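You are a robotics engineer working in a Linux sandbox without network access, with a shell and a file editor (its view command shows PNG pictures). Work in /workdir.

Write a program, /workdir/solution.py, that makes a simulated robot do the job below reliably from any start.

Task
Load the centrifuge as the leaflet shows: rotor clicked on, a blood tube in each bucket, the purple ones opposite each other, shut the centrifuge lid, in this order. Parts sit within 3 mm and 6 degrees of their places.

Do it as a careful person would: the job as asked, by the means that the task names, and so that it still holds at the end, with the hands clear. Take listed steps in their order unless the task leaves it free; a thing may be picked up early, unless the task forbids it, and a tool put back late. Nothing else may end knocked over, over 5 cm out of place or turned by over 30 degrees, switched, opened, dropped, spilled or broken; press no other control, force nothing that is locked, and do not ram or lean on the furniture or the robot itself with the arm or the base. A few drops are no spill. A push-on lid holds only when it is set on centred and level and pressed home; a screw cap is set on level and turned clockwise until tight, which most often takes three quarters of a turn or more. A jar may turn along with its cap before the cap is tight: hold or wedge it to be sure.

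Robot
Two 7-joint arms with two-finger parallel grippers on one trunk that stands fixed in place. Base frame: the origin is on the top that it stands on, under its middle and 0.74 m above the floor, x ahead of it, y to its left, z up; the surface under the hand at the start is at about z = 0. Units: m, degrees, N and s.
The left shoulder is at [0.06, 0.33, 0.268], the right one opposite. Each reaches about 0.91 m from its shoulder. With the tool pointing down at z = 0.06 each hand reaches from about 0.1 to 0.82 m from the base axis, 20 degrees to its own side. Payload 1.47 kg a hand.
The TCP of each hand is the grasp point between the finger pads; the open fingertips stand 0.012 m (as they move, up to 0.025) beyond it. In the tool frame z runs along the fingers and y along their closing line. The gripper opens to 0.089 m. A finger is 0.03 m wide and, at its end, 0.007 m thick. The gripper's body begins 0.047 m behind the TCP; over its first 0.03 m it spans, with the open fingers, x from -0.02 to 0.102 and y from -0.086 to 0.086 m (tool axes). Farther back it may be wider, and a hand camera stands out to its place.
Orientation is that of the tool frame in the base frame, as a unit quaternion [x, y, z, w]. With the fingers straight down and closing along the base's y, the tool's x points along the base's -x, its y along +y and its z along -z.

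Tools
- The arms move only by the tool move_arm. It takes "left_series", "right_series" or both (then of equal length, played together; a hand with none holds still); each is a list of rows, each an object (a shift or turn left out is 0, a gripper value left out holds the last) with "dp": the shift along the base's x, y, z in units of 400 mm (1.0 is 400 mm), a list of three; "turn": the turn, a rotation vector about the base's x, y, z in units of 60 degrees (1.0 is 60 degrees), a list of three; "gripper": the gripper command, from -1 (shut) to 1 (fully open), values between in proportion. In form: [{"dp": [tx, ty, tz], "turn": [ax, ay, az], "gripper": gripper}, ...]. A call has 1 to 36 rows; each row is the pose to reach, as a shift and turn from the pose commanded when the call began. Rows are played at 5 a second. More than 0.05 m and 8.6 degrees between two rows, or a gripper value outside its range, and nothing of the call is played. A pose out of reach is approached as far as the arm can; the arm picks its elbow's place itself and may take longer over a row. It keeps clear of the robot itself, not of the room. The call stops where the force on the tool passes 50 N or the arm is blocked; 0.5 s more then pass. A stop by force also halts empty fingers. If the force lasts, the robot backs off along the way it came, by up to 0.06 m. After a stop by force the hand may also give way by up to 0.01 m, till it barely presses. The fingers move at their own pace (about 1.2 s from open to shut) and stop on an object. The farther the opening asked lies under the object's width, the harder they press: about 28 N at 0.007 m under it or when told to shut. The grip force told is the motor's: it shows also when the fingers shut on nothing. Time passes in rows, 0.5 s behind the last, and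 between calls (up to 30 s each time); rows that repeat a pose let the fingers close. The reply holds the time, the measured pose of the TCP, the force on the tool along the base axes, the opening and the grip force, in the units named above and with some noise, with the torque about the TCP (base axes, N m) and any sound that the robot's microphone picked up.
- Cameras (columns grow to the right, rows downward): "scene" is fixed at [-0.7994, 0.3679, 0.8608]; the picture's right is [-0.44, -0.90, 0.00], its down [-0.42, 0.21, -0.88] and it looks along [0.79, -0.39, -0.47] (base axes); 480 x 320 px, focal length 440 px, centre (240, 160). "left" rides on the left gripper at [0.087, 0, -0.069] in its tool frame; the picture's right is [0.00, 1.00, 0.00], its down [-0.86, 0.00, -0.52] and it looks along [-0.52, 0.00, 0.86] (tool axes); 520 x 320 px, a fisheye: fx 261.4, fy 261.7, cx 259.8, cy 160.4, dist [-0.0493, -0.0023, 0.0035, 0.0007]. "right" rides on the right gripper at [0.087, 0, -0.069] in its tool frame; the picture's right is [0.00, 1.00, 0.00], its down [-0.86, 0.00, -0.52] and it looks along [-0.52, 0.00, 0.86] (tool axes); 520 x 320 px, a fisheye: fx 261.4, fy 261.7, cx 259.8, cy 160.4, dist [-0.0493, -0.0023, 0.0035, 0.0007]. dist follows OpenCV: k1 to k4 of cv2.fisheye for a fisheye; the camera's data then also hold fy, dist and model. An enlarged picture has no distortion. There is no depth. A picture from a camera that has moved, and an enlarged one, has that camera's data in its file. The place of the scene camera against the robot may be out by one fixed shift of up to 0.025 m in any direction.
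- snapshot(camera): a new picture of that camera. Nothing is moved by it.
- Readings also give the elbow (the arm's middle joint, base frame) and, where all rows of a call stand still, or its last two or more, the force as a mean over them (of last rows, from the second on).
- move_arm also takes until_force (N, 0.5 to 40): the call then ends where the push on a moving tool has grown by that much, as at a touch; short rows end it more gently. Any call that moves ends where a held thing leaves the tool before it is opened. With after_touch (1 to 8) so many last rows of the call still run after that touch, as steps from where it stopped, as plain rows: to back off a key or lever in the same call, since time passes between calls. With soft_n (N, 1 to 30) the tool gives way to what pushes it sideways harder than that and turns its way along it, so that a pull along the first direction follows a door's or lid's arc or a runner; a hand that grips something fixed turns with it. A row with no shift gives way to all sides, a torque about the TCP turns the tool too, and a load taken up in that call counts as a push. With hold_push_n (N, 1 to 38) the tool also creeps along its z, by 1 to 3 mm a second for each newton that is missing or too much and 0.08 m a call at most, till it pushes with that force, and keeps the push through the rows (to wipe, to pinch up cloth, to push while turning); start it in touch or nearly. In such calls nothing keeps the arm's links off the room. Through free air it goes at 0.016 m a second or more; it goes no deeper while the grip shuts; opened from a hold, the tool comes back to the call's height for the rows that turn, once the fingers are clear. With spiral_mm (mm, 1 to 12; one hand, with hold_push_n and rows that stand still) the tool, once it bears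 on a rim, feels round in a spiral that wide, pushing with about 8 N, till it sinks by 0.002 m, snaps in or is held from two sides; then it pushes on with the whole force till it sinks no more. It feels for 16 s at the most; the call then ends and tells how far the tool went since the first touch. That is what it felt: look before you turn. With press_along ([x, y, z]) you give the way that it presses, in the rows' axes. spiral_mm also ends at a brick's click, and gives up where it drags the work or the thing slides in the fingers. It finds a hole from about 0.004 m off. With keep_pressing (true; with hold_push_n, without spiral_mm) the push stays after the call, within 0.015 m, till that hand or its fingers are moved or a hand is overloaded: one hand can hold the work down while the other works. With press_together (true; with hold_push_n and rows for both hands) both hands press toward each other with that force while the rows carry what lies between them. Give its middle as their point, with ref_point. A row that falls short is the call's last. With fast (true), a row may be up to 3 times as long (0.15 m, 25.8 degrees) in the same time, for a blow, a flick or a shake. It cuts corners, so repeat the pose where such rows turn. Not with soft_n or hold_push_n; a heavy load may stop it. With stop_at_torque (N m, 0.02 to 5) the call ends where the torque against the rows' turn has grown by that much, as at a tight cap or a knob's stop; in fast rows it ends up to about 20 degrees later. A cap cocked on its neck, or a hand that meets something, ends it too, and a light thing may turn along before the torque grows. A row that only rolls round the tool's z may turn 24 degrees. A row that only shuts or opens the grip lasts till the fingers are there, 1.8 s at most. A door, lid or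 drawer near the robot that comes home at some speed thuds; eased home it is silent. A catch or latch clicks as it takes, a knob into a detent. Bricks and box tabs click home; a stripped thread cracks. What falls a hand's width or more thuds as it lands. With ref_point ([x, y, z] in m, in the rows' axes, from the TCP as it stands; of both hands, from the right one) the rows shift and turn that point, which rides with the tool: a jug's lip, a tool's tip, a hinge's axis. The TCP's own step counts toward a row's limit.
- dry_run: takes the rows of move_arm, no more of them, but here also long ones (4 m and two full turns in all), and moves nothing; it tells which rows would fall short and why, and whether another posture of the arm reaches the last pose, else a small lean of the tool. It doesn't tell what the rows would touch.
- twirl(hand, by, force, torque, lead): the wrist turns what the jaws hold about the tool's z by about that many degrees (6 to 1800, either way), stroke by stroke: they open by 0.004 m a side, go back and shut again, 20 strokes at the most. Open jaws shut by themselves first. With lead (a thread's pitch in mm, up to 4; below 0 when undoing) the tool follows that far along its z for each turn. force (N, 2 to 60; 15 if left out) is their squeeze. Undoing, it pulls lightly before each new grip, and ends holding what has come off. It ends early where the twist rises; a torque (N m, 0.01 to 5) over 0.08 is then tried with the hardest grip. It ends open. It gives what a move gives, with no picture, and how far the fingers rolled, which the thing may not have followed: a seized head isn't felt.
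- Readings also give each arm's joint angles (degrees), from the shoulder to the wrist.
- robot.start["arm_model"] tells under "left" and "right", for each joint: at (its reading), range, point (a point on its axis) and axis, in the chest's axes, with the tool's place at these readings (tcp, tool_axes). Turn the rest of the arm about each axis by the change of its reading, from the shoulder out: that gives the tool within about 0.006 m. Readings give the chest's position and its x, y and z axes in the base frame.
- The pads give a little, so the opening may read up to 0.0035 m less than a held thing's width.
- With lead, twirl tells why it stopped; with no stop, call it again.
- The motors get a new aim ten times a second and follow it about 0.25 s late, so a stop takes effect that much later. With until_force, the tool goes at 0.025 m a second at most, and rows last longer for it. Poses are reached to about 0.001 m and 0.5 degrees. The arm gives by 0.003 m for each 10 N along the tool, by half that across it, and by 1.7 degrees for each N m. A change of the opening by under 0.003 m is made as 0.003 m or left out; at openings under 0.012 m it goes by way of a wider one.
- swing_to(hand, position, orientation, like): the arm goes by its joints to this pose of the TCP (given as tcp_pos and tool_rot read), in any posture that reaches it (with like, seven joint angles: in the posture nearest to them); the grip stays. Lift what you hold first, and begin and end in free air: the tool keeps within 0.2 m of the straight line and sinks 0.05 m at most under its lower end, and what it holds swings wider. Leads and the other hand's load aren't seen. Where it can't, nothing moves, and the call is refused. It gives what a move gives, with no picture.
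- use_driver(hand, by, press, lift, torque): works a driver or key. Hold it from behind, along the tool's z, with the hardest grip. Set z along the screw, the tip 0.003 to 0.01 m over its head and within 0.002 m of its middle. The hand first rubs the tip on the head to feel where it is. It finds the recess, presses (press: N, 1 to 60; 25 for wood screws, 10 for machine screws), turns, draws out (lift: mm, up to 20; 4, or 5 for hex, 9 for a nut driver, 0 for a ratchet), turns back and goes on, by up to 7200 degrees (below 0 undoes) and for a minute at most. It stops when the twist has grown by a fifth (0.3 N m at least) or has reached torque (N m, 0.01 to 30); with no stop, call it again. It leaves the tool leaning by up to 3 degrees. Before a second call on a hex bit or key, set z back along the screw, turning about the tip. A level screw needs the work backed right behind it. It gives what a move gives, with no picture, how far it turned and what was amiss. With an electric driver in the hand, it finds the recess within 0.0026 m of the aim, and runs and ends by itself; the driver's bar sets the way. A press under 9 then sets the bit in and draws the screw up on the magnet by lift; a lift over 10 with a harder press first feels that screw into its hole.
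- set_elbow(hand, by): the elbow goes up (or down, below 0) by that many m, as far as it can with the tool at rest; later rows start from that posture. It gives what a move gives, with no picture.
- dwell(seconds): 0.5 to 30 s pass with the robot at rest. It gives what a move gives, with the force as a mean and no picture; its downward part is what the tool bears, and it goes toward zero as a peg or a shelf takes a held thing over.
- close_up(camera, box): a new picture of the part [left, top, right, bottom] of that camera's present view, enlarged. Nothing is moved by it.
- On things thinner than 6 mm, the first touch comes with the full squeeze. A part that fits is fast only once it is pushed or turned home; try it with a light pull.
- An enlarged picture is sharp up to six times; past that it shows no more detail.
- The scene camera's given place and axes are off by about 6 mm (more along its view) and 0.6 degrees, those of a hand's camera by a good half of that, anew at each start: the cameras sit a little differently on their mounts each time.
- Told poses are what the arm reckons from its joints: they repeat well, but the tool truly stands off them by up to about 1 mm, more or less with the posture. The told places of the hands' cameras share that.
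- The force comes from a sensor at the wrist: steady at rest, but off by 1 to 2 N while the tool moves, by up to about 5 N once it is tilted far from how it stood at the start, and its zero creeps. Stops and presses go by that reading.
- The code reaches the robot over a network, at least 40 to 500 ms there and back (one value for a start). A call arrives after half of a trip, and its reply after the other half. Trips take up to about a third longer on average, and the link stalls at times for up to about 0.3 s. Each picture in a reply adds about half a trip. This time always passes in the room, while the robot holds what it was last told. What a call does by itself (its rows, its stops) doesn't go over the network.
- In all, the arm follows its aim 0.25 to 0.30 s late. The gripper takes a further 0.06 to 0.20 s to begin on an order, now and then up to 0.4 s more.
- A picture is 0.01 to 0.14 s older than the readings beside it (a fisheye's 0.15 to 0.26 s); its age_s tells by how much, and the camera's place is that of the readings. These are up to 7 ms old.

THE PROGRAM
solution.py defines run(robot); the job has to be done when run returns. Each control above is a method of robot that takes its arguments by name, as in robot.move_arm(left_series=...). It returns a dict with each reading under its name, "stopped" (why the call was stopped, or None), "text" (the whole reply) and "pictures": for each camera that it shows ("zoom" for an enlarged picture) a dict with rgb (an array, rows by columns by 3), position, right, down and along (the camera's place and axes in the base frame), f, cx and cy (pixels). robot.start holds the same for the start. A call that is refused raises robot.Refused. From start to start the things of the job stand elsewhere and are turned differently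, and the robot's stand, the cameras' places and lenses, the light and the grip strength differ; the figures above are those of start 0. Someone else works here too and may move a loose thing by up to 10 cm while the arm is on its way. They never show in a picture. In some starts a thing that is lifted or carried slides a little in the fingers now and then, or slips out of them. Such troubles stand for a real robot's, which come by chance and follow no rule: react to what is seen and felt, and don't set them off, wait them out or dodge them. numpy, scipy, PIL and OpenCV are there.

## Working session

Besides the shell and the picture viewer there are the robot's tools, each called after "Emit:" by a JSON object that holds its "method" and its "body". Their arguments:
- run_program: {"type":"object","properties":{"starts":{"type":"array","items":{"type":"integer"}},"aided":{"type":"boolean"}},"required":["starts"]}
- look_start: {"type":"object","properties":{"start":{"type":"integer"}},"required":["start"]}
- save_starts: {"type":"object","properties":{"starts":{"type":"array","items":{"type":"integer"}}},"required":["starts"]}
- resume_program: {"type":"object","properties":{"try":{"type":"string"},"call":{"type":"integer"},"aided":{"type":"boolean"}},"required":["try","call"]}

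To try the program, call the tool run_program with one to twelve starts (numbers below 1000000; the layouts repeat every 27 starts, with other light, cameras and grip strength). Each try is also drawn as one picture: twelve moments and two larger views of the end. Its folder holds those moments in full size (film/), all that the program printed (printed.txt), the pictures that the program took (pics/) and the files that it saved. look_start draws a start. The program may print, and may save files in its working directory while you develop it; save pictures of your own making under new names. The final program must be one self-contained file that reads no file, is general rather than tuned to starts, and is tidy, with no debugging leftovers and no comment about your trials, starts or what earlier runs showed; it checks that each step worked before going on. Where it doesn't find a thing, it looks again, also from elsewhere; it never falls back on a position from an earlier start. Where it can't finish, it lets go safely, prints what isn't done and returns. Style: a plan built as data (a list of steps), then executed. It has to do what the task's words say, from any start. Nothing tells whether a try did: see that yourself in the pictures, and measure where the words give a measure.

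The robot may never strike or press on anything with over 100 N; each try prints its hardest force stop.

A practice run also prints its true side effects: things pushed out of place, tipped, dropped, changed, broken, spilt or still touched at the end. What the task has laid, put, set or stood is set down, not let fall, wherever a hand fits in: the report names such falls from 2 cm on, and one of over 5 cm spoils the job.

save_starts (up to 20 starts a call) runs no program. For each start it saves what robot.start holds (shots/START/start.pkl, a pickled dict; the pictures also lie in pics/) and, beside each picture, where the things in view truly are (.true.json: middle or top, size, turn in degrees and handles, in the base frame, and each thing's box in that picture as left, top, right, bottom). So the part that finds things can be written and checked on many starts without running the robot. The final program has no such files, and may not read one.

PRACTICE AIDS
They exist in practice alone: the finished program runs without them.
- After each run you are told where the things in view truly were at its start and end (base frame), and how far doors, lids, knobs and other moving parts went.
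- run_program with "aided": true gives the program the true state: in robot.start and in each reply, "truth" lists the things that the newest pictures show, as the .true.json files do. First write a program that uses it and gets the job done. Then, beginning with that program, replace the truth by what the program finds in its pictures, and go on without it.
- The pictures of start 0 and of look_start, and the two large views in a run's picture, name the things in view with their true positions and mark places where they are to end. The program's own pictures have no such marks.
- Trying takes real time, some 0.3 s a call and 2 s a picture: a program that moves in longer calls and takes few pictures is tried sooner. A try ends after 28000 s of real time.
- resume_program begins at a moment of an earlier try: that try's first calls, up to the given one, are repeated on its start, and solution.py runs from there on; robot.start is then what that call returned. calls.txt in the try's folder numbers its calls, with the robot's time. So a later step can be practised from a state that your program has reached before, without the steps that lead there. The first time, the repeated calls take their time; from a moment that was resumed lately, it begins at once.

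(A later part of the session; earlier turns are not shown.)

Emit:
{"method": "run_program", "body": {"starts": [27021,54021,27023,54023,27004,27016,27018,27001,27026,27012]}}

```text
start 27021: the program ran to its end; ended at 524 s after 329 calls; force stops 0; side effects: none; picture: runs/031_start27021/film.png
truly, at the start (base frame, m): bucket middle [0.525, 0.52, 0.032], turned 78.0 degrees; bucket middle [0.595, 0.37, 0.032], turned 180.0 degrees; bucket middle [0.125, 0.267, 0.032], turned 155.0 degrees; bucket middle [0.171, 0.483, 0.032], turned -164.0 degrees; bucket middle [0.266, 0.673, 0.032], turned -179.0 degrees; bucket middle [0.313, 0.714, 0.032], turned 2.0 degrees; blood tube middle [0.41, 0.594, 0.048], turned -152.0 degrees; blood tube middle [0.363, 0.645, 0.048], turned -127.0 degrees; blood tube middle [0.36, 0.545, 0.048], turned -102.0 degrees; blood tube middle [0.408, 0.544, 0.048], turned -77.0 degrees; blood tube middle [0.362, 0.595, 0.048], turned -52.0 degrees; blood tube middle [0.411, 0.644, 0.048], turned -27.0 degrees; rotor middle [0.177, 0.057, 0.028], turned -27.0 degrees; centrifuge lid middle [0.497, 0.3, 0.246], turned to 100.0 degrees (shut 0.0, open 100.0)
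truly, at the end (base frame, m): bucket middle [0.344, 0.348, 0.086], turned 80.0 degrees; bucket middle [0.303, 0.323, 0.086], turned 148.0 degrees; bucket middle [0.304, 0.275, 0.086], turned 68.0 degrees; bucket middle [0.386, 0.277, 0.086], turned 120.0 degrees; bucket middle [0.386, 0.324, 0.086], turned -120.0 degrees; blood tube middle [0.345, 0.347, 0.108], turned 179.0 degrees; blood tube middle [0.304, 0.322, 0.108], turned -172.0 degrees; blood tube middle [0.387, 0.277, 0.108], turned -57.0 degrees; blood tube middle [0.346, 0.251, 0.108], turned -121.0 degrees; blood tube middle [0.386, 0.324, 0.108], turned -112.0 degrees; blood tube middle [0.304, 0.275, 0.108], turned -72.0 degrees; rotor middle [0.345, 0.3, 0.108], turned -30.0 degrees; centrifuge lid middle [0.341, 0.3, 0.141], turned to -0.0 degrees (shut 0.0, open 100.0); centrifuge middle [0.335, 0.3, 0.067], turned -90.0 degrees; bucket rack middle [0.255, 0.545, 0.02], turned -90.0 degrees; tube rack middle [0.385, 0.594, 0.023], turned -92.0 degrees
truly, parts that move: centrifuge lid turns from 0 (shut) to 100 (open) degrees: 100 at the start, -0 to 100 on the way, -0 at the end
[329 524s] The centrifuge is loaded and shut.
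[329 524s] real 1079s cpu 35s

start 54021: the program ran to its end; ended at 565 s after 343 calls; force stops 0; side effects: none; picture: runs/031_start54021/film.png
truly, at the start (base frame, m): bucket middle [0.525, 0.52, 0.032], turned 78.0 degrees; bucket middle [0.595, 0.37, 0.032], turned 180.0 degrees; bucket middle [0.125, 0.267, 0.032], turned 155.0 degrees; bucket middle [0.171, 0.483, 0.032], turned -164.0 degrees; bucket middle [0.266, 0.673, 0.032], turned -179.0 degrees; bucket middle [0.313, 0.714, 0.032], turned 2.0 degrees; blood tube middle [0.41, 0.594, 0.048], turned -152.0 degrees; blood tube middle [0.363, 0.645, 0.048], turned -127.0 degrees; blood tube middle [0.36, 0.545, 0.048], turned -102.0 degrees; blood tube middle [0.408, 0.544, 0.048], turned -77.0 degrees; blood tube middle [0.362, 0.595, 0.048], turned -52.0 degrees; blood tube middle [0.411, 0.644, 0.048], turned -27.0 degrees; rotor middle [0.177, 0.057, 0.028], turned -27.0 degrees; centrifuge lid middle [0.497, 0.3, 0.246], turned to 100.0 degrees (shut 0.0, open 100.0)
truly, at the end (base frame, m): bucket middle [0.345, 0.349, 0.086], turned 82.0 degrees; bucket middle [0.304, 0.324, 0.086], turned 147.0 degrees; bucket middle [0.304, 0.276, 0.086], turned 69.0 degrees; bucket middle [0.387, 0.276, 0.086], turned 120.0 degrees; bucket middle [0.387, 0.325, 0.086], turned -119.0 degrees; blood tube middle [0.345, 0.349, 0.108], turned 178.0 degrees; blood tube middle [0.303, 0.325, 0.108], turned -172.0 degrees; blood tube middle [0.387, 0.276, 0.108], turned -27.0 degrees; blood tube middle [0.346, 0.253, 0.108], turned -107.0 degrees; blood tube middle [0.388, 0.325, 0.108], turned -67.0 degrees; blood tube middle [0.304, 0.277, 0.108], turned -72.0 degrees;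 rotor middle [0.345, 0.3, 0.108], turned 30.0 degrees; centrifuge lid middle [0.341, 0.3, 0.141], turned to -0.0 degrees (shut 0.0, open 100.0); centrifuge middle [0.335, 0.3, 0.067], turned -90.0 degrees; bucket rack middle [0.255, 0.545, 0.02], turned -90.0 degrees; tube rack middle [0.385, 0.594, 0.023], turned -92.0 degrees
truly, parts that move: centrifuge lid turns from 0 (shut) to 100 (open) degrees: 100 at the start, -0 to 100 on the way, -0 at the end
[343 565s] The centrifuge is loaded and shut.
[343 565s] real 1187s cpu 72s

start 27023: the program ran to its end; ended at 517 s after 322 calls; force stops 0; side effects: none; picture: runs/031_start27023/film.png
truly, at the start (base frame, m): bucket middle [0.152, 0.11, 0.032], turned -20.0 degrees; bucket middle [0.149, -0.273, 0.032], turned 38.0 degrees; bucket middle [0.375, 0.149, 0.032], turned 150.0 degrees; bucket middle [0.465, 0.104, 0.032], turned -97.0 degrees; bucket middle [0.03, -0.233, 0.032], turned -77.0 degrees; bucket middle [0.161, -0.003, 0.032], turned -35.0 degrees; blood tube middle [0.285, 0.026, 0.048], turned -105.0 degrees; blood tube middle [0.216, 0.027, 0.048], turned -80.0 degrees; blood tube middle [0.286, -0.044, 0.048], turned -55.0 degrees; blood tube middle [0.32, -0.01, 0.048], turned -30.0 degrees; blood tube middle [0.251, -0.008, 0.048], turned -5.0 degrees; blood tube middle [0.25, 0.061, 0.048], turned 20.0 degrees; rotor middle [0.471, -0.408, 0.028], turned 131.0 degrees; centrifuge lid middle [0.493, -0.073, 0.246], turned to 100.0 degrees (shut 0.0, open 100.0)
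truly, at the end (base frame, m): bucket middle [0.397, -0.135, 0.086], turned -33.0 degrees; bucket middle [0.34, -0.193, 0.086], turned -84.0 degrees; bucket middle [0.351, -0.147, 0.086], turned 178.0 degrees; bucket middle [0.374, -0.227, 0.086], turned -110.0 degrees; bucket middle [0.432, -0.168, 0.086], turned 146.0 degrees; blood tube middle [0.396, -0.135, 0.108], turned -50.0 degrees; blood tube middle [0.35, -0.148, 0.108], turned -30.0 degrees; blood tube middle [0.34, -0.194, 0.108], turned -35.0 degrees; rotor middle [0.385, -0.18, 0.108], turned -165.0 degrees; centrifuge lid middle [0.382, -0.184, 0.141], turned to -0.0 degrees (shut 0.0, open 100.0); centrifuge middle [0.378, -0.187, 0.067], turned -45.0 degrees; bucket rack middle [0.148, -0.071, 0.02], turned -45.0 degrees; tube rack middle [0.268, 0.009, 0.023], turned -45.0 degrees
truly, parts that move: centrifuge lid turns from 0 (shut) to 100 (open) degrees: 100 at the start, -0 to 100 on the way, -0 at the end
[143 230s] hang a bucket in ring 5: no free way for the left arm
[156 255s] hang a bucket in ring 5: the bucket has tipped in the fingers
[322 517s] The centrifuge is loaded and shut.
[322 517s] real 1113s cpu 43s

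start 54023: the program ran to its end; ended at 600 s after 318 calls; force stops 0; side effects: none; picture: runs/031_start54023/film.png
truly, at the start (base frame, m): bucket middle [0.152, 0.11, 0.032], turned -20.0 degrees; bucket middle [0.149, -0.273, 0.032], turned 38.0 degrees; bucket middle [0.375, 0.149, 0.032], turned 150.0 degrees; bucket middle [0.465, 0.104, 0.032], turned -97.0 degrees; bucket middle [0.03, -0.233, 0.032], turned -77.0 degrees; bucket middle [0.161, -0.003, 0.032], turned -35.0 degrees; blood tube middle [0.285, 0.026, 0.048], turned -105.0 degrees; blood tube middle [0.216, 0.027, 0.048], turned -80.0 degrees; blood tube middle [0.286, -0.044, 0.048], turned -55.0 degrees; blood tube middle [0.32, -0.01, 0.048], turned -30.0 degrees; blood tube middle [0.251, -0.008, 0.048], turned -5.0 degrees; blood tube middle [0.25, 0.061, 0.048], turned 20.0 degrees; rotor middle [0.471, -0.408, 0.028], turned 131.0 degrees; centrifuge lid middle [0.493, -0.073, 0.246], turned to 100.0 degrees (shut 0.0, open 100.0)
truly, at the end (base frame, m): bucket middle [0.398, -0.134, 0.086], turned -21.0 degrees; bucket middle [0.34, -0.193, 0.086], turned 49.0 degrees; bucket middle [0.352, -0.147, 0.086], turned 142.0 degrees; bucket middle [0.432, -0.168, 0.086], turned 147.0 degrees; blood tube middle [0.398, -0.134, 0.108], turned -99.0 degrees; blood tube middle [0.352, -0.147, 0.108], turned -30.0 degrees; rotor middle [0.385, -0.18, 0.108], turned -165.0 degrees; centrifuge lid middle [0.382, -0.184, 0.141], turned to -0.0 degrees (shut 0.0, open 100.0); centrifuge middle [0.378, -0.187, 0.067], turned -45.0 degrees; bucket rack middle [0.148, -0.071, 0.02], turned -45.0 degrees; tube rack middle [0.268, 0.009, 0.023], turned -45.0 degrees
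truly, parts that move: centrifuge lid turns from 0 (shut) to 100 (open) degrees: 100 at the start, 0 to 100 on the way, -0 at the end
[318 600s] The centrifuge is loaded and shut.
[318 600s] real 1195s cpu 31s

start 27004: the program ran to its end; ended at 568 s after 340 calls; force stops 0; side effects: none; picture: runs/031_start27004/film.png
truly, at the start (base frame, m): bucket middle [0.167, -0.294, 0.032], turned 13.0 degrees; bucket middle [0.314, 0.018, 0.032], turned -28.0 degrees; bucket middle [0.495, 0.007, 0.032], turned -109.0 degrees; bucket middle [0.057, -0.199, 0.032], turned 55.0 degrees; bucket middle [0.103, -0.232, 0.032], turned 150.0 degrees; bucket middle [0.007, -0.112, 0.032], turned 151.0 degrees; blood tube middle [0.221, -0.004, 0.048], turned -110.0 degrees; blood tube middle [0.152, 0.003, 0.048], turned -85.0 degrees; blood tube middle [0.217, -0.073, 0.048], turned -60.0 degrees; blood tube middle [0.253, -0.042, 0.048], turned -35.0 degrees; blood tube middle [0.185, -0.035, 0.048], turned -10.0 degrees; blood tube middle [0.189, 0.034, 0.048], turned 15.0 degrees; rotor middle [0.465, -0.596, 0.028], turned 159.0 degrees; centrifuge lid middle [0.493, -0.143, 0.246], turned to 100.0 degrees (shut 0.0, open 100.0)
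truly, at the end (base frame, m): bucket middle [0.373, -0.297, 0.086], turned 86.0 degrees; bucket middle [0.34, -0.263, 0.086], turned -170.0 degrees; blood tube middle [0.374, -0.297, 0.108], turned -145.0 degrees; blood tube middle [0.399, -0.204, 0.108], turned -90.0 degrees; blood tube middle [0.34, -0.263, 0.108], turned -69.0 degrees; rotor middle [0.385, -0.251, 0.108], turned -105.0 degrees; centrifuge lid middle [0.382, -0.254, 0.141], turned to -0.0 degrees (shut 0.0, open 100.0); centrifuge middle [0.378, -0.258, 0.067], turned -45.0 degrees; bucket rack middle [0.148, -0.141, 0.02], turned -45.0 degrees; tube rack middle [0.204, -0.019, 0.023], turned -49.0 degrees
truly, parts that move: centrifuge lid turns from 0 (shut) to 100 (open) degrees: 100 at the start, -0 to 100 on the way, -0 at the end
[171 291s] hang a bucket in ring 6: no free way for the left arm
[185 319s] hang a bucket in ring 6: no free way for the left arm
[340 568s] The centrifuge is loaded and shut.
[340 568s] real 1220s cpu 62s

start 27016: the program ran to its end; ended at 567 s after 364 calls; force stops 0; side effects: none; picture: runs/031_start27016/film.png
truly, at the start (base frame, m): bucket middle [0.306, 0.144, 0.032], turned -127.0 degrees; bucket middle [0.156, -0.296, 0.032], turned -138.0 degrees; bucket middle [0.472, 0.082, 0.032], turned 168.0 degrees; bucket middle [0.074, -0.129, 0.032], turned 116.0 degrees; bucket middle [0.186, -0.255, 0.032], turned 14.0 degrees; bucket middle [0.3, -0.395, 0.032], turned 120.0 degrees; blood tube middle [0.253, 0.022, 0.048], turned -112.0 degrees; blood tube middle [0.184, 0.032, 0.048], turned -87.0 degrees; blood tube middle [0.246, -0.047, 0.048], turned -62.0 degrees; blood tube middle [0.284, -0.017, 0.048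], turned -37.0 degrees; blood tube middle [0.215, -0.007, 0.048], turned -12.0 degrees; blood tube middle [0.222, 0.061, 0.048], turned 13.0 degrees; rotor middle [0.47, -0.404, 0.028], turned 46.0 degrees; centrifuge lid middle [0.493, -0.073, 0.246], turned to 100.0 degrees (shut 0.0, open 100.0)
truly, at the end (base frame, m): bucket middle [0.374, -0.227, 0.086], turned 47.0 degrees; centrifuge lid middle [0.382, -0.184, 0.141], turned to -0.0 degrees (shut 0.0, open 100.0); centrifuge middle [0.378, -0.187, 0.067], turned -45.0 degrees; bucket rack middle [0.148, -0.071, 0.02], turned -45.0 degrees; tube rack middle [0.234, 0.007, 0.023], turned -52.0 degrees
truly, parts that move: centrifuge lid turns from 0 (shut) to 100 (open) degrees: 100 at the start, -0 to 100 on the way, -0 at the end
[175 274s] hang a bucket in ring 6: no free way for the left arm
[194 311s] hang a bucket in ring 6: no free way for the left arm
[207 333s] hang a bucket in ring 6: no free way for the left arm
[364 567s] The centrifuge is loaded and shut.
[364 567s] real 1236s cpu 82s

start 27018: the program ran to its end; ended at 604 s after 313 calls; force stops 0; side effects: none; picture: runs/031_start27018/film.png
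truly, at the start (base frame, m): bucket middle [0.295, 0.192, 0.032], turned -69.0 degrees; bucket middle [0.167, -0.288, 0.032], turned 19.0 degrees; bucket middle [0.03, -0.204, 0.032], turned -109.0 degrees; bucket middle [0.512, 0.084, 0.032], turned 145.0 degrees; bucket middle [0.096, 0.087, 0.032], turned -7.0 degrees; bucket middle [0.227, -0.296, 0.032], turned -56.0 degrees; blood tube middle [0.272, 0.047, 0.048], turned -106.0 degrees; blood tube middle [0.203, 0.049, 0.048], turned -81.0 degrees; blood tube middle [0.272, -0.023, 0.048], turned -56.0 degrees; blood tube middle [0.307, 0.011, 0.048], turned -31.0 degrees; blood tube middle [0.238, 0.013, 0.048], turned -6.0 degrees; blood tube middle [0.237, 0.082, 0.048], turned 19.0 degrees; rotor middle [0.515, -0.504, 0.028], turned 48.0 degrees; centrifuge lid middle [0.493, -0.073, 0.246], turned to 100.0 degrees (shut 0.0, open 100.0)
truly, at the end (base frame, m): bucket middle [0.399, -0.135, 0.086], turned -71.0 degrees; bucket middle [0.34, -0.193, 0.086], turned -100.0 degrees; bucket middle [0.352, -0.146, 0.086], turned 145.0 degrees; blood tube middle [0.353, -0.146, 0.108], turned -46.0 degrees; rotor middle [0.385, -0.18, 0.108], turned 75.0 degrees; centrifuge lid middle [0.382, -0.184, 0.141], turned to -0.0 degrees (shut 0.0, open 100.0); centrifuge middle [0.378, -0.187, 0.067], turned -45.0 degrees; bucket rack middle [0.148, -0.071, 0.02], turned -45.0 degrees; tube rack middle [0.254, 0.031, 0.023], turned -46.0 degrees
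truly, parts that move: centrifuge lid turns from 0 (shut) to 100 (open) degrees: 100 at the start, 0 to 100 on the way, -0 at the end
[313 604s] The centrifuge is loaded and shut.
[313 604s] real 1176s cpu 33s

start 27001: the program ran to its end; ended at 1356 s after 786 calls; force stops 0; side effects: none; picture: runs/031_start27001/film.png
truly, at the start (base frame, m): bucket middle [0.494, 0.213, 0.032], turned -26.0 degrees; bucket middle [0.28, -0.025, 0.032], turned -127.0 degrees; bucket middle [0.068, 0.099, 0.032], turned 168.0 degrees; bucket middle [0.402, 0.126, 0.032], turned -118.0 degrees; bucket middle [0.09, 0.237, 0.032], turned -154.0 degrees; bucket middle [0.17, 0.408, 0.032], turned 175.0 degrees; blood tube middle [0.132, 0.2, 0.048], turned -18.0 degrees; blood tube middle [0.127, 0.131, 0.048], turned 7.0 degrees; blood tube middle [0.201, 0.197, 0.048], turned 32.0 degrees; blood tube middle [0.169, 0.233, 0.048], turned 57.0 degrees; blood tube middle [0.164, 0.164, 0.048], turned 82.0 degrees; blood tube middle [0.095, 0.166, 0.048], turned 107.0 degrees; rotor middle [0.574, 0.414, 0.028], turned -43.0 degrees; centrifuge lid middle [0.214, 0.422, 0.246], turned to 100.0 degrees (shut 0.0, open 100.0)
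truly, at the end (base frame, m): bucket middle [0.334, 0.269, 0.086], turned -26.0 degrees; bucket middle [0.309, 0.361, 0.086], turned 3.0 degrees; bucket middle [0.275, 0.327, 0.086], turned 63.0 degrees; bucket middle [0.288, 0.281, 0.086], turned 3.0 degrees; bucket middle [0.17, 0.408, 0.032], turned 175.0 degrees; blood tube middle [0.132, 0.2, 0.048], turned -18.0 degrees; blood tube middle [0.127, 0.131, 0.048], turned 7.0 degrees; blood tube middle [0.201, 0.197, 0.048], turned 32.0 degrees; blood tube middle [0.169, 0.233, 0.048], turned 57.0 degrees; blood tube middle [0.164, 0.164, 0.048], turned 82.0 degrees; blood tube middle [0.095, 0.166, 0.048], turned 107.0 degrees; rotor middle [0.322, 0.315, 0.108], turned -15.0 degrees; centrifuge lid middle [0.214, 0.422, 0.246], turned to 100.0 degrees (shut 0.0, open 100.0)
truly, parts that move: centrifuge lid turns from 0 (shut) to 100 (open) degrees: 100 at the start, 100 to 100 on the way, 100 at the end
[47 72s] click the rotor on: the fingers missed the rotor
[312 471s] hang a bucket in ring 6: no bucket could be taken where it seemed to be
[410 628s] hang a bucket in ring 6: no bucket found within reach
[605 985s] hang a bucket in ring 6: no bucket found within reach
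[644 1070s] hang a bucket in ring 6: no bucket found within reach
[746 1274s] hang a bucket in ring 6: no bucket found within reach
[786 1356s] hang a bucket in ring 6: no bucket found within reach
[786 1356s] Not done: hang a bucket in ring 6; put a red tube in bucket 2; put a red tube in bucket 3; put a red tube in bucket 5; put a red tube in bucket 6; put a purple tube in bucket 1; put a purple tube in bucket 4; shut the lid
[786 1356s] real 2714s cpu 386s

start 27026: the program ran to its end; ended at 662 s after 424 calls; force stops 0; side effects: none; picture: runs/031_start27026/film.png
truly, at the start (base frame, m): bucket middle [0.384, -0.006, 0.032], turned 16.0 degrees; bucket middle [0.392, 0.124, 0.032], turned -152.0 degrees; bucket middle [0.304, -0.059, 0.032], turned -87.0 degrees; bucket middle [0.511, 0.235, 0.032], turned -39.0 degrees; bucket middle [-0.077, 0.299, 0.012], turned 116.0 degrees; bucket middle [0.248, -0.04, 0.032], turned 126.0 degrees; blood tube middle [0.124, 0.185, 0.048], turned -18.0 degrees; blood tube middle [0.118, 0.116, 0.048], turned 7.0 degrees; blood tube middle [0.193, 0.182, 0.048], turned 32.0 degrees; blood tube middle [0.161, 0.218, 0.048], turned 57.0 degrees; blood tube middle [0.156, 0.149, 0.048], turned 82.0 degrees; blood tube middle [0.086, 0.151, 0.048], turned 107.0 degrees; rotor middle [0.614, 0.346, 0.028], turned 121.0 degrees; centrifuge lid middle [0.214, 0.422, 0.246], turned to 100.0 degrees (shut 0.0, open 100.0)
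truly, at the end (base frame, m): bucket middle [0.368, 0.302, 0.086], turned 26.0 degrees; blood tube middle [0.277, 0.328, 0.108], turned 7.0 degrees; blood tube middle [0.369, 0.302, 0.108], turned 17.0 degrees; blood tube middle [0.335, 0.269, 0.108], turned 22.0 degrees; blood tube middle [0.31, 0.361, 0.108], turned 77.0 degrees; centrifuge lid middle [0.325, 0.311, 0.141], turned to -0.0 degrees (shut 0.0, open 100.0); centrifuge middle [0.329, 0.308, 0.067], turned 45.0 degrees; bucket rack middle [0.212, 0.078, 0.02], turned 45.0 degrees; tube rack middle [0.139, 0.166, 0.023], turned 42.0 degrees
truly, parts that move: centrifuge lid turns from 0 (shut) to 100 (open) degrees: 100 at the start, -0 to 100 on the way, -0 at the end
[199 310s] hang a bucket in ring 6: no free way for the right arm
[237 373s] hang a bucket in ring 6: no free way for the right arm
[424 662s] The centrifuge is loaded and shut.
[424 662s] real 1407s cpu 73s

start 27012: the program ran to its end; ended at 550 s after 317 calls; force stops 0; side effects: none; picture: runs/031_start27012/film.png
truly, at the start (base frame, m): bucket middle [0.331, 0.045, 0.032], turned -74.0 degrees; bucket middle [0.289, 0.002, 0.032], turned -39.0 degrees; bucket middle [0.217, -0.075, 0.032], turned -80.0 degrees; bucket middle [0.045, 0.217, 0.032], turned -133.0 degrees; bucket middle [0.415, 0.125, 0.032], turned -44.0 degrees; bucket middle [0.143, -0.042, 0.032], turned 56.0 degrees; blood tube middle [0.101, 0.165, 0.048], turned -6.0 degrees; blood tube middle [0.111, 0.096, 0.048], turned 19.0 degrees; blood tube middle [0.169, 0.177, 0.048], turned 44.0 degrees; blood tube middle [0.13, 0.205, 0.048], turned 69.0 degrees; blood tube middle [0.14, 0.137, 0.048], turned 94.0 degrees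; blood tube middle [0.072, 0.124, 0.048], turned 119.0 degrees; rotor middle [0.555, 0.441, 0.028], turned 166.0 degrees; centrifuge lid middle [0.214, 0.422, 0.246], turned to 100.0 degrees (shut 0.0, open 100.0)
truly, at the end (base frame, m): bucket middle [0.334, 0.269, 0.086], turned 0.0 degrees; bucket middle [0.275, 0.327, 0.086], turned 6.0 degrees; bucket middle [0.288, 0.28, 0.086], turned 43.0 degrees; bucket middle [0.356, 0.349, 0.086], turned -26.0 degrees; bucket middle [0.368, 0.302, 0.086], turned -160.0 degrees; bucket middle [0.309, 0.361, 0.086], turned 87.0 degrees; blood tube middle [0.357, 0.349, 0.108], turned -81.0 degrees; blood tube middle [0.31, 0.361, 0.108], turned 94.0 degrees; blood tube middle [0.289, 0.28, 0.108], turned 54.0 degrees; blood tube middle [0.335, 0.269, 0.108], turned 94.0 degrees; blood tube middle [0.275, 0.327, 0.108], turned 134.0 degrees; rotor middle [0.322, 0.315, 0.108], turned -135.0 degrees; centrifuge lid middle [0.325, 0.311, 0.141], turned to -0.0 degrees (shut 0.0, open 100.0); centrifuge middle [0.329, 0.308, 0.067], turned 45.0 degrees; bucket rack middle [0.212, 0.078, 0.02], turned 45.0 degrees; tube rack middle [0.12, 0.15, 0.023], turned 54.0 degrees
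truly, parts that move: centrifuge lid turns from 0 (shut) to 100 (open) degrees: 100 at the start, -0 to 100 on the way, -0 at the end
[317 550s] The centrifuge is loaded and shut.
[317 550s] real 1180s cpu 30s
```

```bash
cd /workdir/dev; ls; wc -l src/*.py; python3 lg.py 31:27001 | head -150
```

```text
all.py
am.py
build.sh
cov.py
devlog.py
e1.py
e2.py
e3.py
e4.py
e5.py
e6.py
e7.py
ed.py
fm.py
fv.py
k0.py
lg.py
lib.py
mock.py
mont.py
ov.py
p1.py
p2.py
p3.py
pics.py
plot.py
slips.py
sm.py
src
src_024
src_bak_013
src_before_ctx
sum.py
t1.py
t10.py
t11.py
t12.py
t13.py
t14.py
t15.py
t16.py
t17.py
t18.py
t19.py
t2.py
t20.py
t21.py
t22.py
t23.py
t24.py
t25.py
t26.py
t27.py
t28.py
t3.py
t30.py
t31.py
t32.py
t33.py
t34.py
t35.py
t36.py
t37.py
t38.py
t39.py
t4.py
t40.py
t41.py
t42.py
t43.py
t44.py
t45.py
t46.py
t47.py
t48.py
t49.py
t5.py
t50.py
t51.py
t52.py
t53.py
t54.py
t55.py
t6.py
t7.py
t8.py
t9.py
unused.py
vis.py
xlib.py
   178 src/1_base.py
   283 src/2_arm.py
   548 src/3_see.py
   110 src/4_hand.py
   144 src/5_bench.py
   230 src/6_ways.py
   611 src/7_job.py
  2104 total
1 2s r swing [374.3 -208.4 631.0] F[-0.2 0.0 0.2] g88.9 q[34 -20 -10 72 0 106 -125] dq0 
2 4s l swing [306.3 245.0 540.3] F[0.1 -0.1 -0.2] g88.9 q[20 -26 -1 87 -0 119 -136] dq1 
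3 6s l swing [321.8 308.2 219.7] F[0.1 0.0 0.1] g88.9 q[-26 -48 26 153 20 72 -132] dq4 
4 close_up left
5 8s l swing [321.7 308.2 220.1] F[0.0 0.1 0.1] g88.9 q[-30 -49 28 153 22 74 -45] dq0 
6 close_up left
7 11s l swing [321.6 308.1 219.8] F[-0.2 0.0 0.0] g88.9 q[-31 -49 29 153 23 74 44] dq1 
8 close_up left
9 14s l swing [321.6 308.1 219.5] F[0.1 0.0 0.1] g88.9 q[-30 -49 29 153 22 74 135] dq0 
10 close_up left
   cal [0.5 -3.8 0.4] [0.38 0.10 -0.02] [321.5 314.0 0.0] 44.65 0.9
11 18s l swing [312.5 159.8 430.3] F[-0.1 0.2 -0.1] g88.9 q[33 -30 1 111 0 99 135] dq1 
12 20s l swing [36.7 161.5 540.3] F[-0.1 -0.1 0.0] g88.9 q[91 -39 3 94 2 124 131] dq7 
13 21s l swing [-190.0 156.1 517.5] F[0.0 0.2 0.0] g88.9 q[92 -24 41 84 2 118 133] dq5 
14 23s r swing [443.6 69.4 470.2] F[0.0 0.2 0.1] g88.9 q[43 6 3 75 -1 82 -129] dq8 
15 26s r swing [313.2 294.4 217.9] F[-0.1 0.2 -0.2] g88.9 q[66 32 2 78 -1 58 -134] dq2 
16 close_up right
17 28s r swing [313.7 294.4 217.9] F[0.3 0.1 0.2] g88.9 q[67 32 1 78 -1 58 -44] dq1 
18 close_up right
19 31s r swing [313.7 294.2 218.0] F[-0.2 0.4 0.3] g88.9 q[67 32 1 78 -0 58 45] dq1 
20 close_up right
21 34s r swing [313.1 294.4 217.5] F[-0.1 0.1 -0.2] g88.9 q[68 32 -0 78 -0 58 135] dq0 
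22 close_up right
   cal [1.2 0.6 -1.7] [0.35 0.03 0.48] [320.6 315.1 0.0] 44.06 0.79
   waiting ro[569 409]1.0 bu[276 -25]1.0 bu[133 94]0.4 bu[263 5]0.4 bu[215 229]0.3 re[94 168]0.8 re[125 130]0.8 re[198 199]0.8 re[161 163]0.7 pu[129 202]0.7 pu[167 233]0.7
   waiting ro[573 408]1.0 bu[278 -26]1.0 bu[133 94]0.4 bu[263 5]0.4 bu[215 229]0.3 re[94 168]0.8 re[125 130]0.8 re[201 196]0.9 re[161 163]0.7 pu[129 202]0.7 pu[167 233]0.7 bu[493 210]1.0 bu[399 123]0.9
  > search
23 37s r swing [79.5 49.0 330.3] F[-0.1 0.3 0.5] g88.9 q[83 -19 3 120 1 80 85] dq4 
24 38s r swing [-35.7 211.6 269.6] F[-0.1 0.5 0.2] g88.9 q[103 12 3 97 -16 70 86] dq3 
25 snapshot right
   waiting ro[573 408]1.0 bu[261 -10]1.0 bu[119 90]0.4 bu[215 229]0.3 re[91 169]1.0 re[125 132]0.9 re[201 196]0.9 re[163 164]0.9 pu[127 201]0.9 pu[167 233]0.7 bu[493 210]1.0 bu[399 123]0.9 bu[65 100]0.9 bu[88 239]0.5
  > search
26 40s r swing [130.3 43.3 330.3] F[0.0 0.3 0.2] g88.9 q[82 -19 -2 120 -0 80 87] dq2 
27 43s r swing [412.5 91.6 269.5] F[0.2 0.3 0.0] g88.9 q[56 12 0 97 -16 70 86] dq0 
28 snapshot right
   waiting ro[575 408]1.0 bu[261 -10]1.0 bu[119 90]0.4 bu[215 229]0.3 re[91 169]1.0 re[125 132]0.9 re[204 198]0.9 re[163 164]1.0 pu[127 201]0.9 pu[167 233]0.7 bu[494 211]1.0 bu[403 126]0.9 bu[65 100]0.9 bu[88 239]0.5 bu[282 -23]1.1 re[468 247]0.9 re[221 189]0.5 re[186 160]0.5 re[409 564]0.4
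  > search
29 45s r swing [399.5 -280.9 653.6] F[0.3 0.4 -0.3] g88.9 q[58 -30 -36 75 3 99 84] dq4 
30 48s l swing [53.1 159.9 540.4] F[-0.2 0.0 0.1] g88.9 q[86 -39 2 94 2 125 129] dq6 
31 50s l swing [392.7 106.4 436.7] F[0.1 0.2 0.1] g88.9 q[34 -18 0 103 0 88 67] dq0 
32 53s l swing [558.0 562.2 270.2] F[0.3 0.1 0.0] g88.9 q[-14 3 -12 111 1 51 -1] dq12 
33 snapshot left
   waiting ro[572 417]1.0 bu[261 -10]1.0 bu[119 90]0.4 bu[215 229]0.3 re[91 169]1.0 re[125 132]0.9 re[204 198]0.9 re[163 164]1.0 pu[127 201]0.9 pu[167 233]0.7 bu[494 211]1.0 bu[403 126]0.9 bu[65 100]0.9 bu[88 239]0.5 bu[282 -23]1.1 re[468 247]0.9 re[221 189]0.5 re[186 160]0.5 re[409 564]0.4 bu[504 246]0.4
  > search
34 56s l swing [451.4 259.7 310.4] F[0.3 0.1 0.0] g88.9 q[12 -17 -5 122 6 74 -71] dq1 
35 58s l swing [214.4 145.9 330.6] F[0.1 -0.3 0.0] g88.9 q[41 -38 -1 132 9 97 -139] dq2 
36 snapshot left
   waiting ro[572 417]1.0 bu[259 -3]1.0 re[91 169]1.0 re[125 132]1.0 re[200 196]1.0 re[163 164]1.0 pu[127 201]1.0 pu[168 229]1.0 bu[494 211]1.0 bu[403 126]1.3 bu[65 100]0.9 bu[88 239]0.8 bu[282 -23]1.1 re[468 247]0.9 re[221 189]0.2 re[186 160]0.2 re[409 564]0.4 bu[504 246]0.4 bu[203 154]0.5 bu[145 93]0.3
   chosen rotor [572 417] left 2.4 lean -18
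37 60s l move_ [214.2 146.0 330.2] F[0.2 -0.1 0.0] g54.1 1r  
38 62s l swing [566.9 398.1 135.4] F[0.3 0.2 -0.7] g54.1 q[-2 11 -0 121 -24 45 -90] dq1 
39 snapshot left
   waiting ro[572 415]1.0 bu[259 -3]1.0 re[91 169]1.0 re[125 132]1.0 re[200 196]1.0 re[163 164]1.0 pu[127 201]1.0 pu[168 229]1.0 bu[494 211]1.0 bu[403 126]1.3 bu[65 100]0.9 bu[88 239]0.8 bu[282 -23]1.1 re[468 247]0.9 re[221 189]0.2 re[186 160]0.2 re[409 564]0.4 bu[504 246]0.4 bu[203 154]0.5 bu[145 93]0.3 re[436 539]0.3
40 close_up left
   fit rotor up [573.9 413.7 56.0] d [2.0 -3.8 0.0] tilt 0.0 share 0.61
41 dry_run None
42 63s l move_ [568.7 393.6 135.6] F[0.1 0.2 -0.1] g54.1 1r [2 -4 0] 
43 68s l move_ [572.6 409.6 56.8] F[0.1 0.1 0.0] g54.1 18r [4 15 -78]until_force=6 
44 69s l move_ [572.6 409.5 57.0] F[0.1 0.0 0.0] g0.0 1r  
45 71s l move_ [572.6 409.5 56.9] F[0.1 0.1 0.0] g53.6 1r  
46 72s l move_ [568.5 394.2 135.8] F[0.1 0.2 -0.1] g53.6 5r [-4 -15 78] 
47 snapshot left
   waiting bu[259 -3]1.0 re[91 169]1.0 re[125 132]1.0 re[200 196]1.0 re[163 164]1.0 pu[127 201]1.0 pu[168 229]1.0 bu[494 211]1.0 bu[403 126]1.3 bu[65 100]0.9 bu[88 239]0.8 bu[282 -23]1.1 re[468 247]0.9 re[221 189]0.2 re[186 160]0.2 re[409 564]0.4 bu[504 246]0.4 bu[203 154]0.5 bu[145 93]0.3 re[436 539]0.3 ro[662 396]1.0 bu[606 394]0.3 bu[470 356]0.3
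  ## click the rotor on: the fingers missed the rotor
   chosen rotor [662 396] left 3.0 lean -18
48 74s l move_ [568.5 394.3 135.5] F[0.2 0.2 0.0] g53.6 1r  
49 76s l swing [524.1 113.1 239.5] F[0.3 0.1 0.0] g53.6 q[24 8 1 106 -0 66 -89] dq1 
50 78s l swing [657.4 378.1 134.9] F[0.4 -0.2 -0.2] g53.6 q[25 30 -29 99 -5 50 -102] dq0 
51 snapshot left
   waiting bu[259 -3]1.0 re[91 169]1.0 re[125 132]1.0 re[200 196]1.0 re[163 164]1.0 pu[127 201]1.0 pu[168 229]1.0 bu[494 211]1.0 bu[403 126]1.3 bu[65 100]0.9 bu[88 239]0.8 bu[282 -23]1.1 re[468 247]0.9 re[221 189]0.2 re[186 160]0.2 re[409 564]0.4 bu[504 246]0.4 bu[203 154]0.5 bu[145 93]0.3 re[436 539]0.3 ro[669 394]1.0 bu[470 356]0.3 re[462 535]0.4
52 close_up left
   fit rotor up [666.8 398.9 56.0] d [4.9 3.3 0.0] tilt 0.0 share 0.59
53 dry_run None
54 80s l move_ [661.2 379.5 134.4] F[0.0 0.1 -0.2] g53.6 1r [5 3 0] 
55 84s l move_ [665.1 393.9 57.0] F[0.1 0.2 -0.1] g53.6 18r [4 15 -78]until_force=6 
56 86s l move_ [665.2 394.0 57.2] F[0.6 0.0 0.1] g28.1 1r  
57 87s l move_ [661.5 379.3 167.0] F[0.4 -0.1 -1.6] g28.1 6r [-4 -15 110] 
58 89s l swing [416.8 200.3 330.6] F[0.2 0.0 -1.7] g28.1 q[20 -19 -0 120 -0 80 -102] dq1 
59 91s l swing [323.6 309.6 219.4] F[0.4 -0.2 -1.5] g28.1 q[15 -30 0 146 -13 78 -40] dq0 
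60 close_up left
   fit rotor held [320.8 313.5 218.7] d [-0.1 -0.0 0.0] tilt 0.0 share 0.56
61 93s l move_ [323.9 309.4 219.2] F[0.4 -0.2 -1.5] g28.1 1r [0 0 0] 
62 98s l move_ [324.5 309.6 147.5] F[0.1 -0.1 -1.5] g28.1 19r [0 0 -72]until_force=8 soft_n=3 
63 99s l move_ [324.3 309.5 139.0] F[-0.3 -0.2 0.8] g28.1 6r [0 0 -22]until_force=8 soft_n=3 STOP stopped in row 4 ( 
64 100s l move_ [324.4 309.5 139.0] F[-0.1 -0.1 0.2] g28.1 1r  
65 105s l move_ [325.3 307.9 129.4] F[1.5 -2.6 -0.6] g28.1 29r [0 0 -28]until_force=30 STOP stopped in row 22  heard: snap
66 106s l move_ [325.3 307.9 129.4] F[2.2 -6.8 -1.9] g28.1 1r [0 0 0] 
67 107s l move_ [325.3 307.9 129.4] F[2.4 -2.7 -1.2] g28.1 9r [0 0 8]until_force=5 STOP stopped in row 4 ( 
68 108s l move_ [325.3 307.9 129.4] F[0.3 -5.3 -0.9] g28.1 1r [0 0 0] 
69 109s l move_ [325.3 307.9 129.3] F[0.2 -0.3 -0.2] g47.6 1r  
70 111s l move_ [323.9 309.6 215.3] F[0.2 -0.5 -0.3] g47.6 4r [0 0 86] 
71 close_up left
   fit rotor up [320.5 314.7 136.0] d [-1.0 0.7 0.0] tilt 0.0 share 0.66
   chosen bucket [88 239] right 6.6 lean -18
72 113s r move_ [400.8 -280.9 652.7] F[0.1 0.1 0.1] g52.8 1r  
73 116s l swing [251.3 81.6 462.4] F[0.0 -0.1 -0.2] g47.6 q[70 -26 -11 102 -6 103 -41] dq3 
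74 117s l swing [62.0 97.5 650.8] F[0.0 -0.3 -0.1] g47.6 q[125 -22 -24 58 2 129 -42] dq5 
75 119s r swing [357.4 108.7 452.4] F[-0.2 0.0 0.7] g52.8 q[68 -8 -15 99 9 64 117] dq4 
76 121s r swing [92.5 218.8 134.6] F[-0.2 -0.1 -0.1] g52.8 q[81 12 4 124 11 27 152] dq4 
77 snapshot right
   waiting bu[259 -3]1.0 re[95 167]1.0 re[125 132]1.0 re[201 196]1.0 re[159 163]1.0 pu[129 199]1.0 pu[167 232]1.0 bu[494 211]1.0 bu[403 126]1.3 bu[65 100]0.9 bu[89 237]1.1 bu[282 -23]1.1 re[468 247]0.9 re[409 564]0.4 bu[504 246]0.4 bu[203 154]0.2 bu[145 93]0.3 re[436 539]0.3 bu[470 356]0.3 re[462 535]0.4 pu[160 213]0.3
78 close_up right
   fit bucket up [89.3 237.7 64.0] d [1.8 -1.1 0.0] tilt 0.0 share 0.90
79 dry_run None
80 122s r move_ [94.6 217.7 135.1] F[-0.3 0.1 0.0] g52.8 1r [2 -1 -0] 
81 125s r move_ [90.9 233.4 71.2] F[-0.3 0.1 0.0] g52.8 15r [-4 15 -64]until_force=6 
82 127s r move_ [90.6 233.2 70.9] F[-0.2 -0.1 0.2] g26.5 1r  
83 129s r move_ [94.7 217.5 180.7] F[-0.1 0.2 -0.3] g26.5 7r [4 -15 110] 
84 131s l swing [-14.3 236.3 619.8] F[0.1 0.0 -0.1] g47.6 q[80 -32 19 65 0 146 -43] dq1 
85 133s r swing [148.9 39.6 430.2] F[0.1 -0.1 0.1] g26.5 q[73 -16 3 100 1 96 152] dq4 
86 137s r swing [248.7 218.0 365.6] F[-0.4 0.0 0.5] g26.5 q[70 14 3 79 -5 79 -0] dq3 
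87 141s r swing [351.1 345.6 232.6] F[-0.3 -0.1 0.6] g26.5 q[66 44 4 58 -11 62 -152] dq4 
88 close_up right
   fit bucket held [354.0 349.2 226.0] d [0.1 -0.1 -0.2] tilt 0.0 share 0.89
89 142s r move_ [351.0 345.7 232.5] F[0.1 -0.2 0.2] g26.5 1r [-0 0 0] 
90 146s r move_ [352.0 345.5 161.5] F[2.1 0.9 0.3] g26.5 18r [0 0 -72]until_force=8 soft_n=3 
91 149s r move_ [351.7 345.8 128.2] F[0.9 -0.3 1.6] g26.5 13r [0 0 -48]until_force=8 soft_n=3 STOP stopped in row 12  
92 150s r move_ [351.8 345.7 128.3] F[0.6 -0.3 1.1] g26.5 1r  
93 151s r move_ [351.7 345.7 128.2] F[0.1 0.0 0.6] g38.5 1r  
94 153s r move_ [352.1 345.9 214.6] F[0.1 0.0 0.6] g38.5 4r [0 -0 87] 
95 close_up right
   fit bucket up [354.7 349.9 118.0] d [0.0 1.0 0.0] tilt 0.0 share 0.89
   chosen bucket [282 -23] right 4.7 lean 18
96 154s r move_ [351.9 345.7 215.0] F[-0.1 -0.2 0.5] g53.3 1r  
97 158s r swing [307.5 196.8 218.5] F[0.2 0.2 0.4] g53.3 q[67 18 3 97 -16 61 -14] dq0 
98 161s r swing [257.5 2.3 183.0] F[0.1 -0.1 0.7] g53.3 q[68 -8 -0 133 -18 63 124] dq0 
99 162s r swing [268.4 -8.4 134.7] F[0.2 0.2 0.7] g53.3 q[66 -4 -1 138 -21 55 124] dq1 
100 snapshot right
   waiting bu[259 -3]0.7 re[95 167]1.0 re[125 132]1.0 re[201 196]1.0 re[159 163]1.0 pu[129 199]1.0 pu[167 232]1.0 bu[494 211]1.0 bu[402 123]1.3 bu[65 100]0.9 bu[279 -24]1.1 re[468 247]0.9 re[409 564]0.4 bu[504 246]0.4 bu[203 154]0.2 bu[145 93]0.3 re[436 539]0.3 bu[470 356]0.3 re[462 535]0.4 pu[160 213]0.3
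101 close_up right
   fit bucket up [278.9 -24.6 64.0] d [-3.5 -2.0 0.0] tilt 0.0 share 1.00
102 dry_run None
103 164s r move_ [264.3 -10.4 135.1] F[0.4 -0.5 0.4] g53.3 1r [-3 -2 -0] 
104 167s r move_ [275.5 -20.8 71.0] F[0.3 0.4 0.6] g53.3 15r [11 -11 -64]until_force=6 
105 169s r move_ [275.5 -21.2 71.5] F[0.2 -0.3 0.7] g26.8 1r  
106 171s r move_ [264.0 -9.8 181.2] F[0.3 -0.1 0.4] g26.8 7r [-11 11 110] 
107 174s r swing [298.0 321.3 347.8] F[0.1 -0.2 0.1] g26.8 q[68 32 2 58 0 71 -6] dq2 
108 175s r swing [307.2 356.9 233.1] F[-0.2 0.2 -0.2] g26.8 q[68 41 3 64 -0 58 -5] dq3 
109 close_up right
   fit bucket held [307.4 361.3 224.1] d [-0.2 0.1 -1.0] tilt 0.0 share 0.78
110 176s r move_ [307.2 356.9 233.5] F[0.0 0.0 0.0] g26.8 1r [0 -0 0] 
111 180s r move_ [307.5 356.1 167.3] F[0.0 -1.0 0.1] g26.0 18r [0 0 -71]until_force=8 soft_n=3 STOP stopped in row 18  
112 182s r move_ [307.6 356.2 167.5] F[-0.8 -3.0 4.5] g26.0 2r [0 0 -5]until_force=8 soft_n=3 
113 182s r move_ [307.1 356.0 157.6] F[0.9 0.6 -0.7] g26.0 2r [0 0 -5]until_force=10 soft_n=3 
114 185s r move_ [307.3 356.1 128.8] F[-0.2 -0.9 1.3] g26.0 11r [0 0 -43]until_force=10 soft_n=3 STOP stopped in row 10  
115 186s r move_ [307.4 356.1 128.8] F[0.0 -0.6 0.6] g26.0 1r  
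116 187s r move_ [307.3 356.0 128.7] F[0.0 0.3 0.4] g38.0 1r  
117 188s r move_ [307.2 355.7 215.0] F[0.0 0.0 -0.2] g38.0 4r [0 -0 86] 
118 close_up right
   fit bucket up [307.3 360.7 118.0] d [-1.1 -0.8 0.0] tilt 0.0 share 0.89Traceback (most recent call last):
  File "/workdir/dev/lg.py", line 34, in <module>
    a=[x for x in sys.argv[1:] if x!='-b'];show(a[0],*map(int,a[1:]),brief='-b' in sys.argv)
                                           ~~~~^^^^^^^^^^^^^^^^^^^^^^^^^^^^^^^^^^^^^^^^^^^^^
  File "/workdir/dev/lg.py", line 25, in show
    x=e[2];print('   fit',x['guess']['kind'],x['free'],f(x['seen']['top'],1000,1),'d',f(x['seen']['top']-x['guess']['top'],1000,1),f"tilt {np.degrees(np.arccos(min(1,x['seen']['axes'][:,2]@x['guess']['axes'][:,2]))):.1f} share {x['share']:.2f}")
           ~~~~~^^^^^^^^^^^^^^^^^^^^^^^^^^^^^^^^^^^^^^^^^^^^^^^^^^^^^^^^^^^^^^^^^^^^^^^^^^^^^^^^^^^^^^^^^^^^^^^^^^^^^^^^^^^^^^^^^^^^^^^^^^^^^^^^^^^^^^^^^^^^^^^^^^^^^^^^^^^^^^^^^^^^^^^^^^^^^^^^^^^^^^^^^^^^^^^^^^^^^^^^^^^^^^^^^^^^^^^^^^^^^^^^^^^^^
BrokenPipeError: [Errno 32] Broken pipe
```

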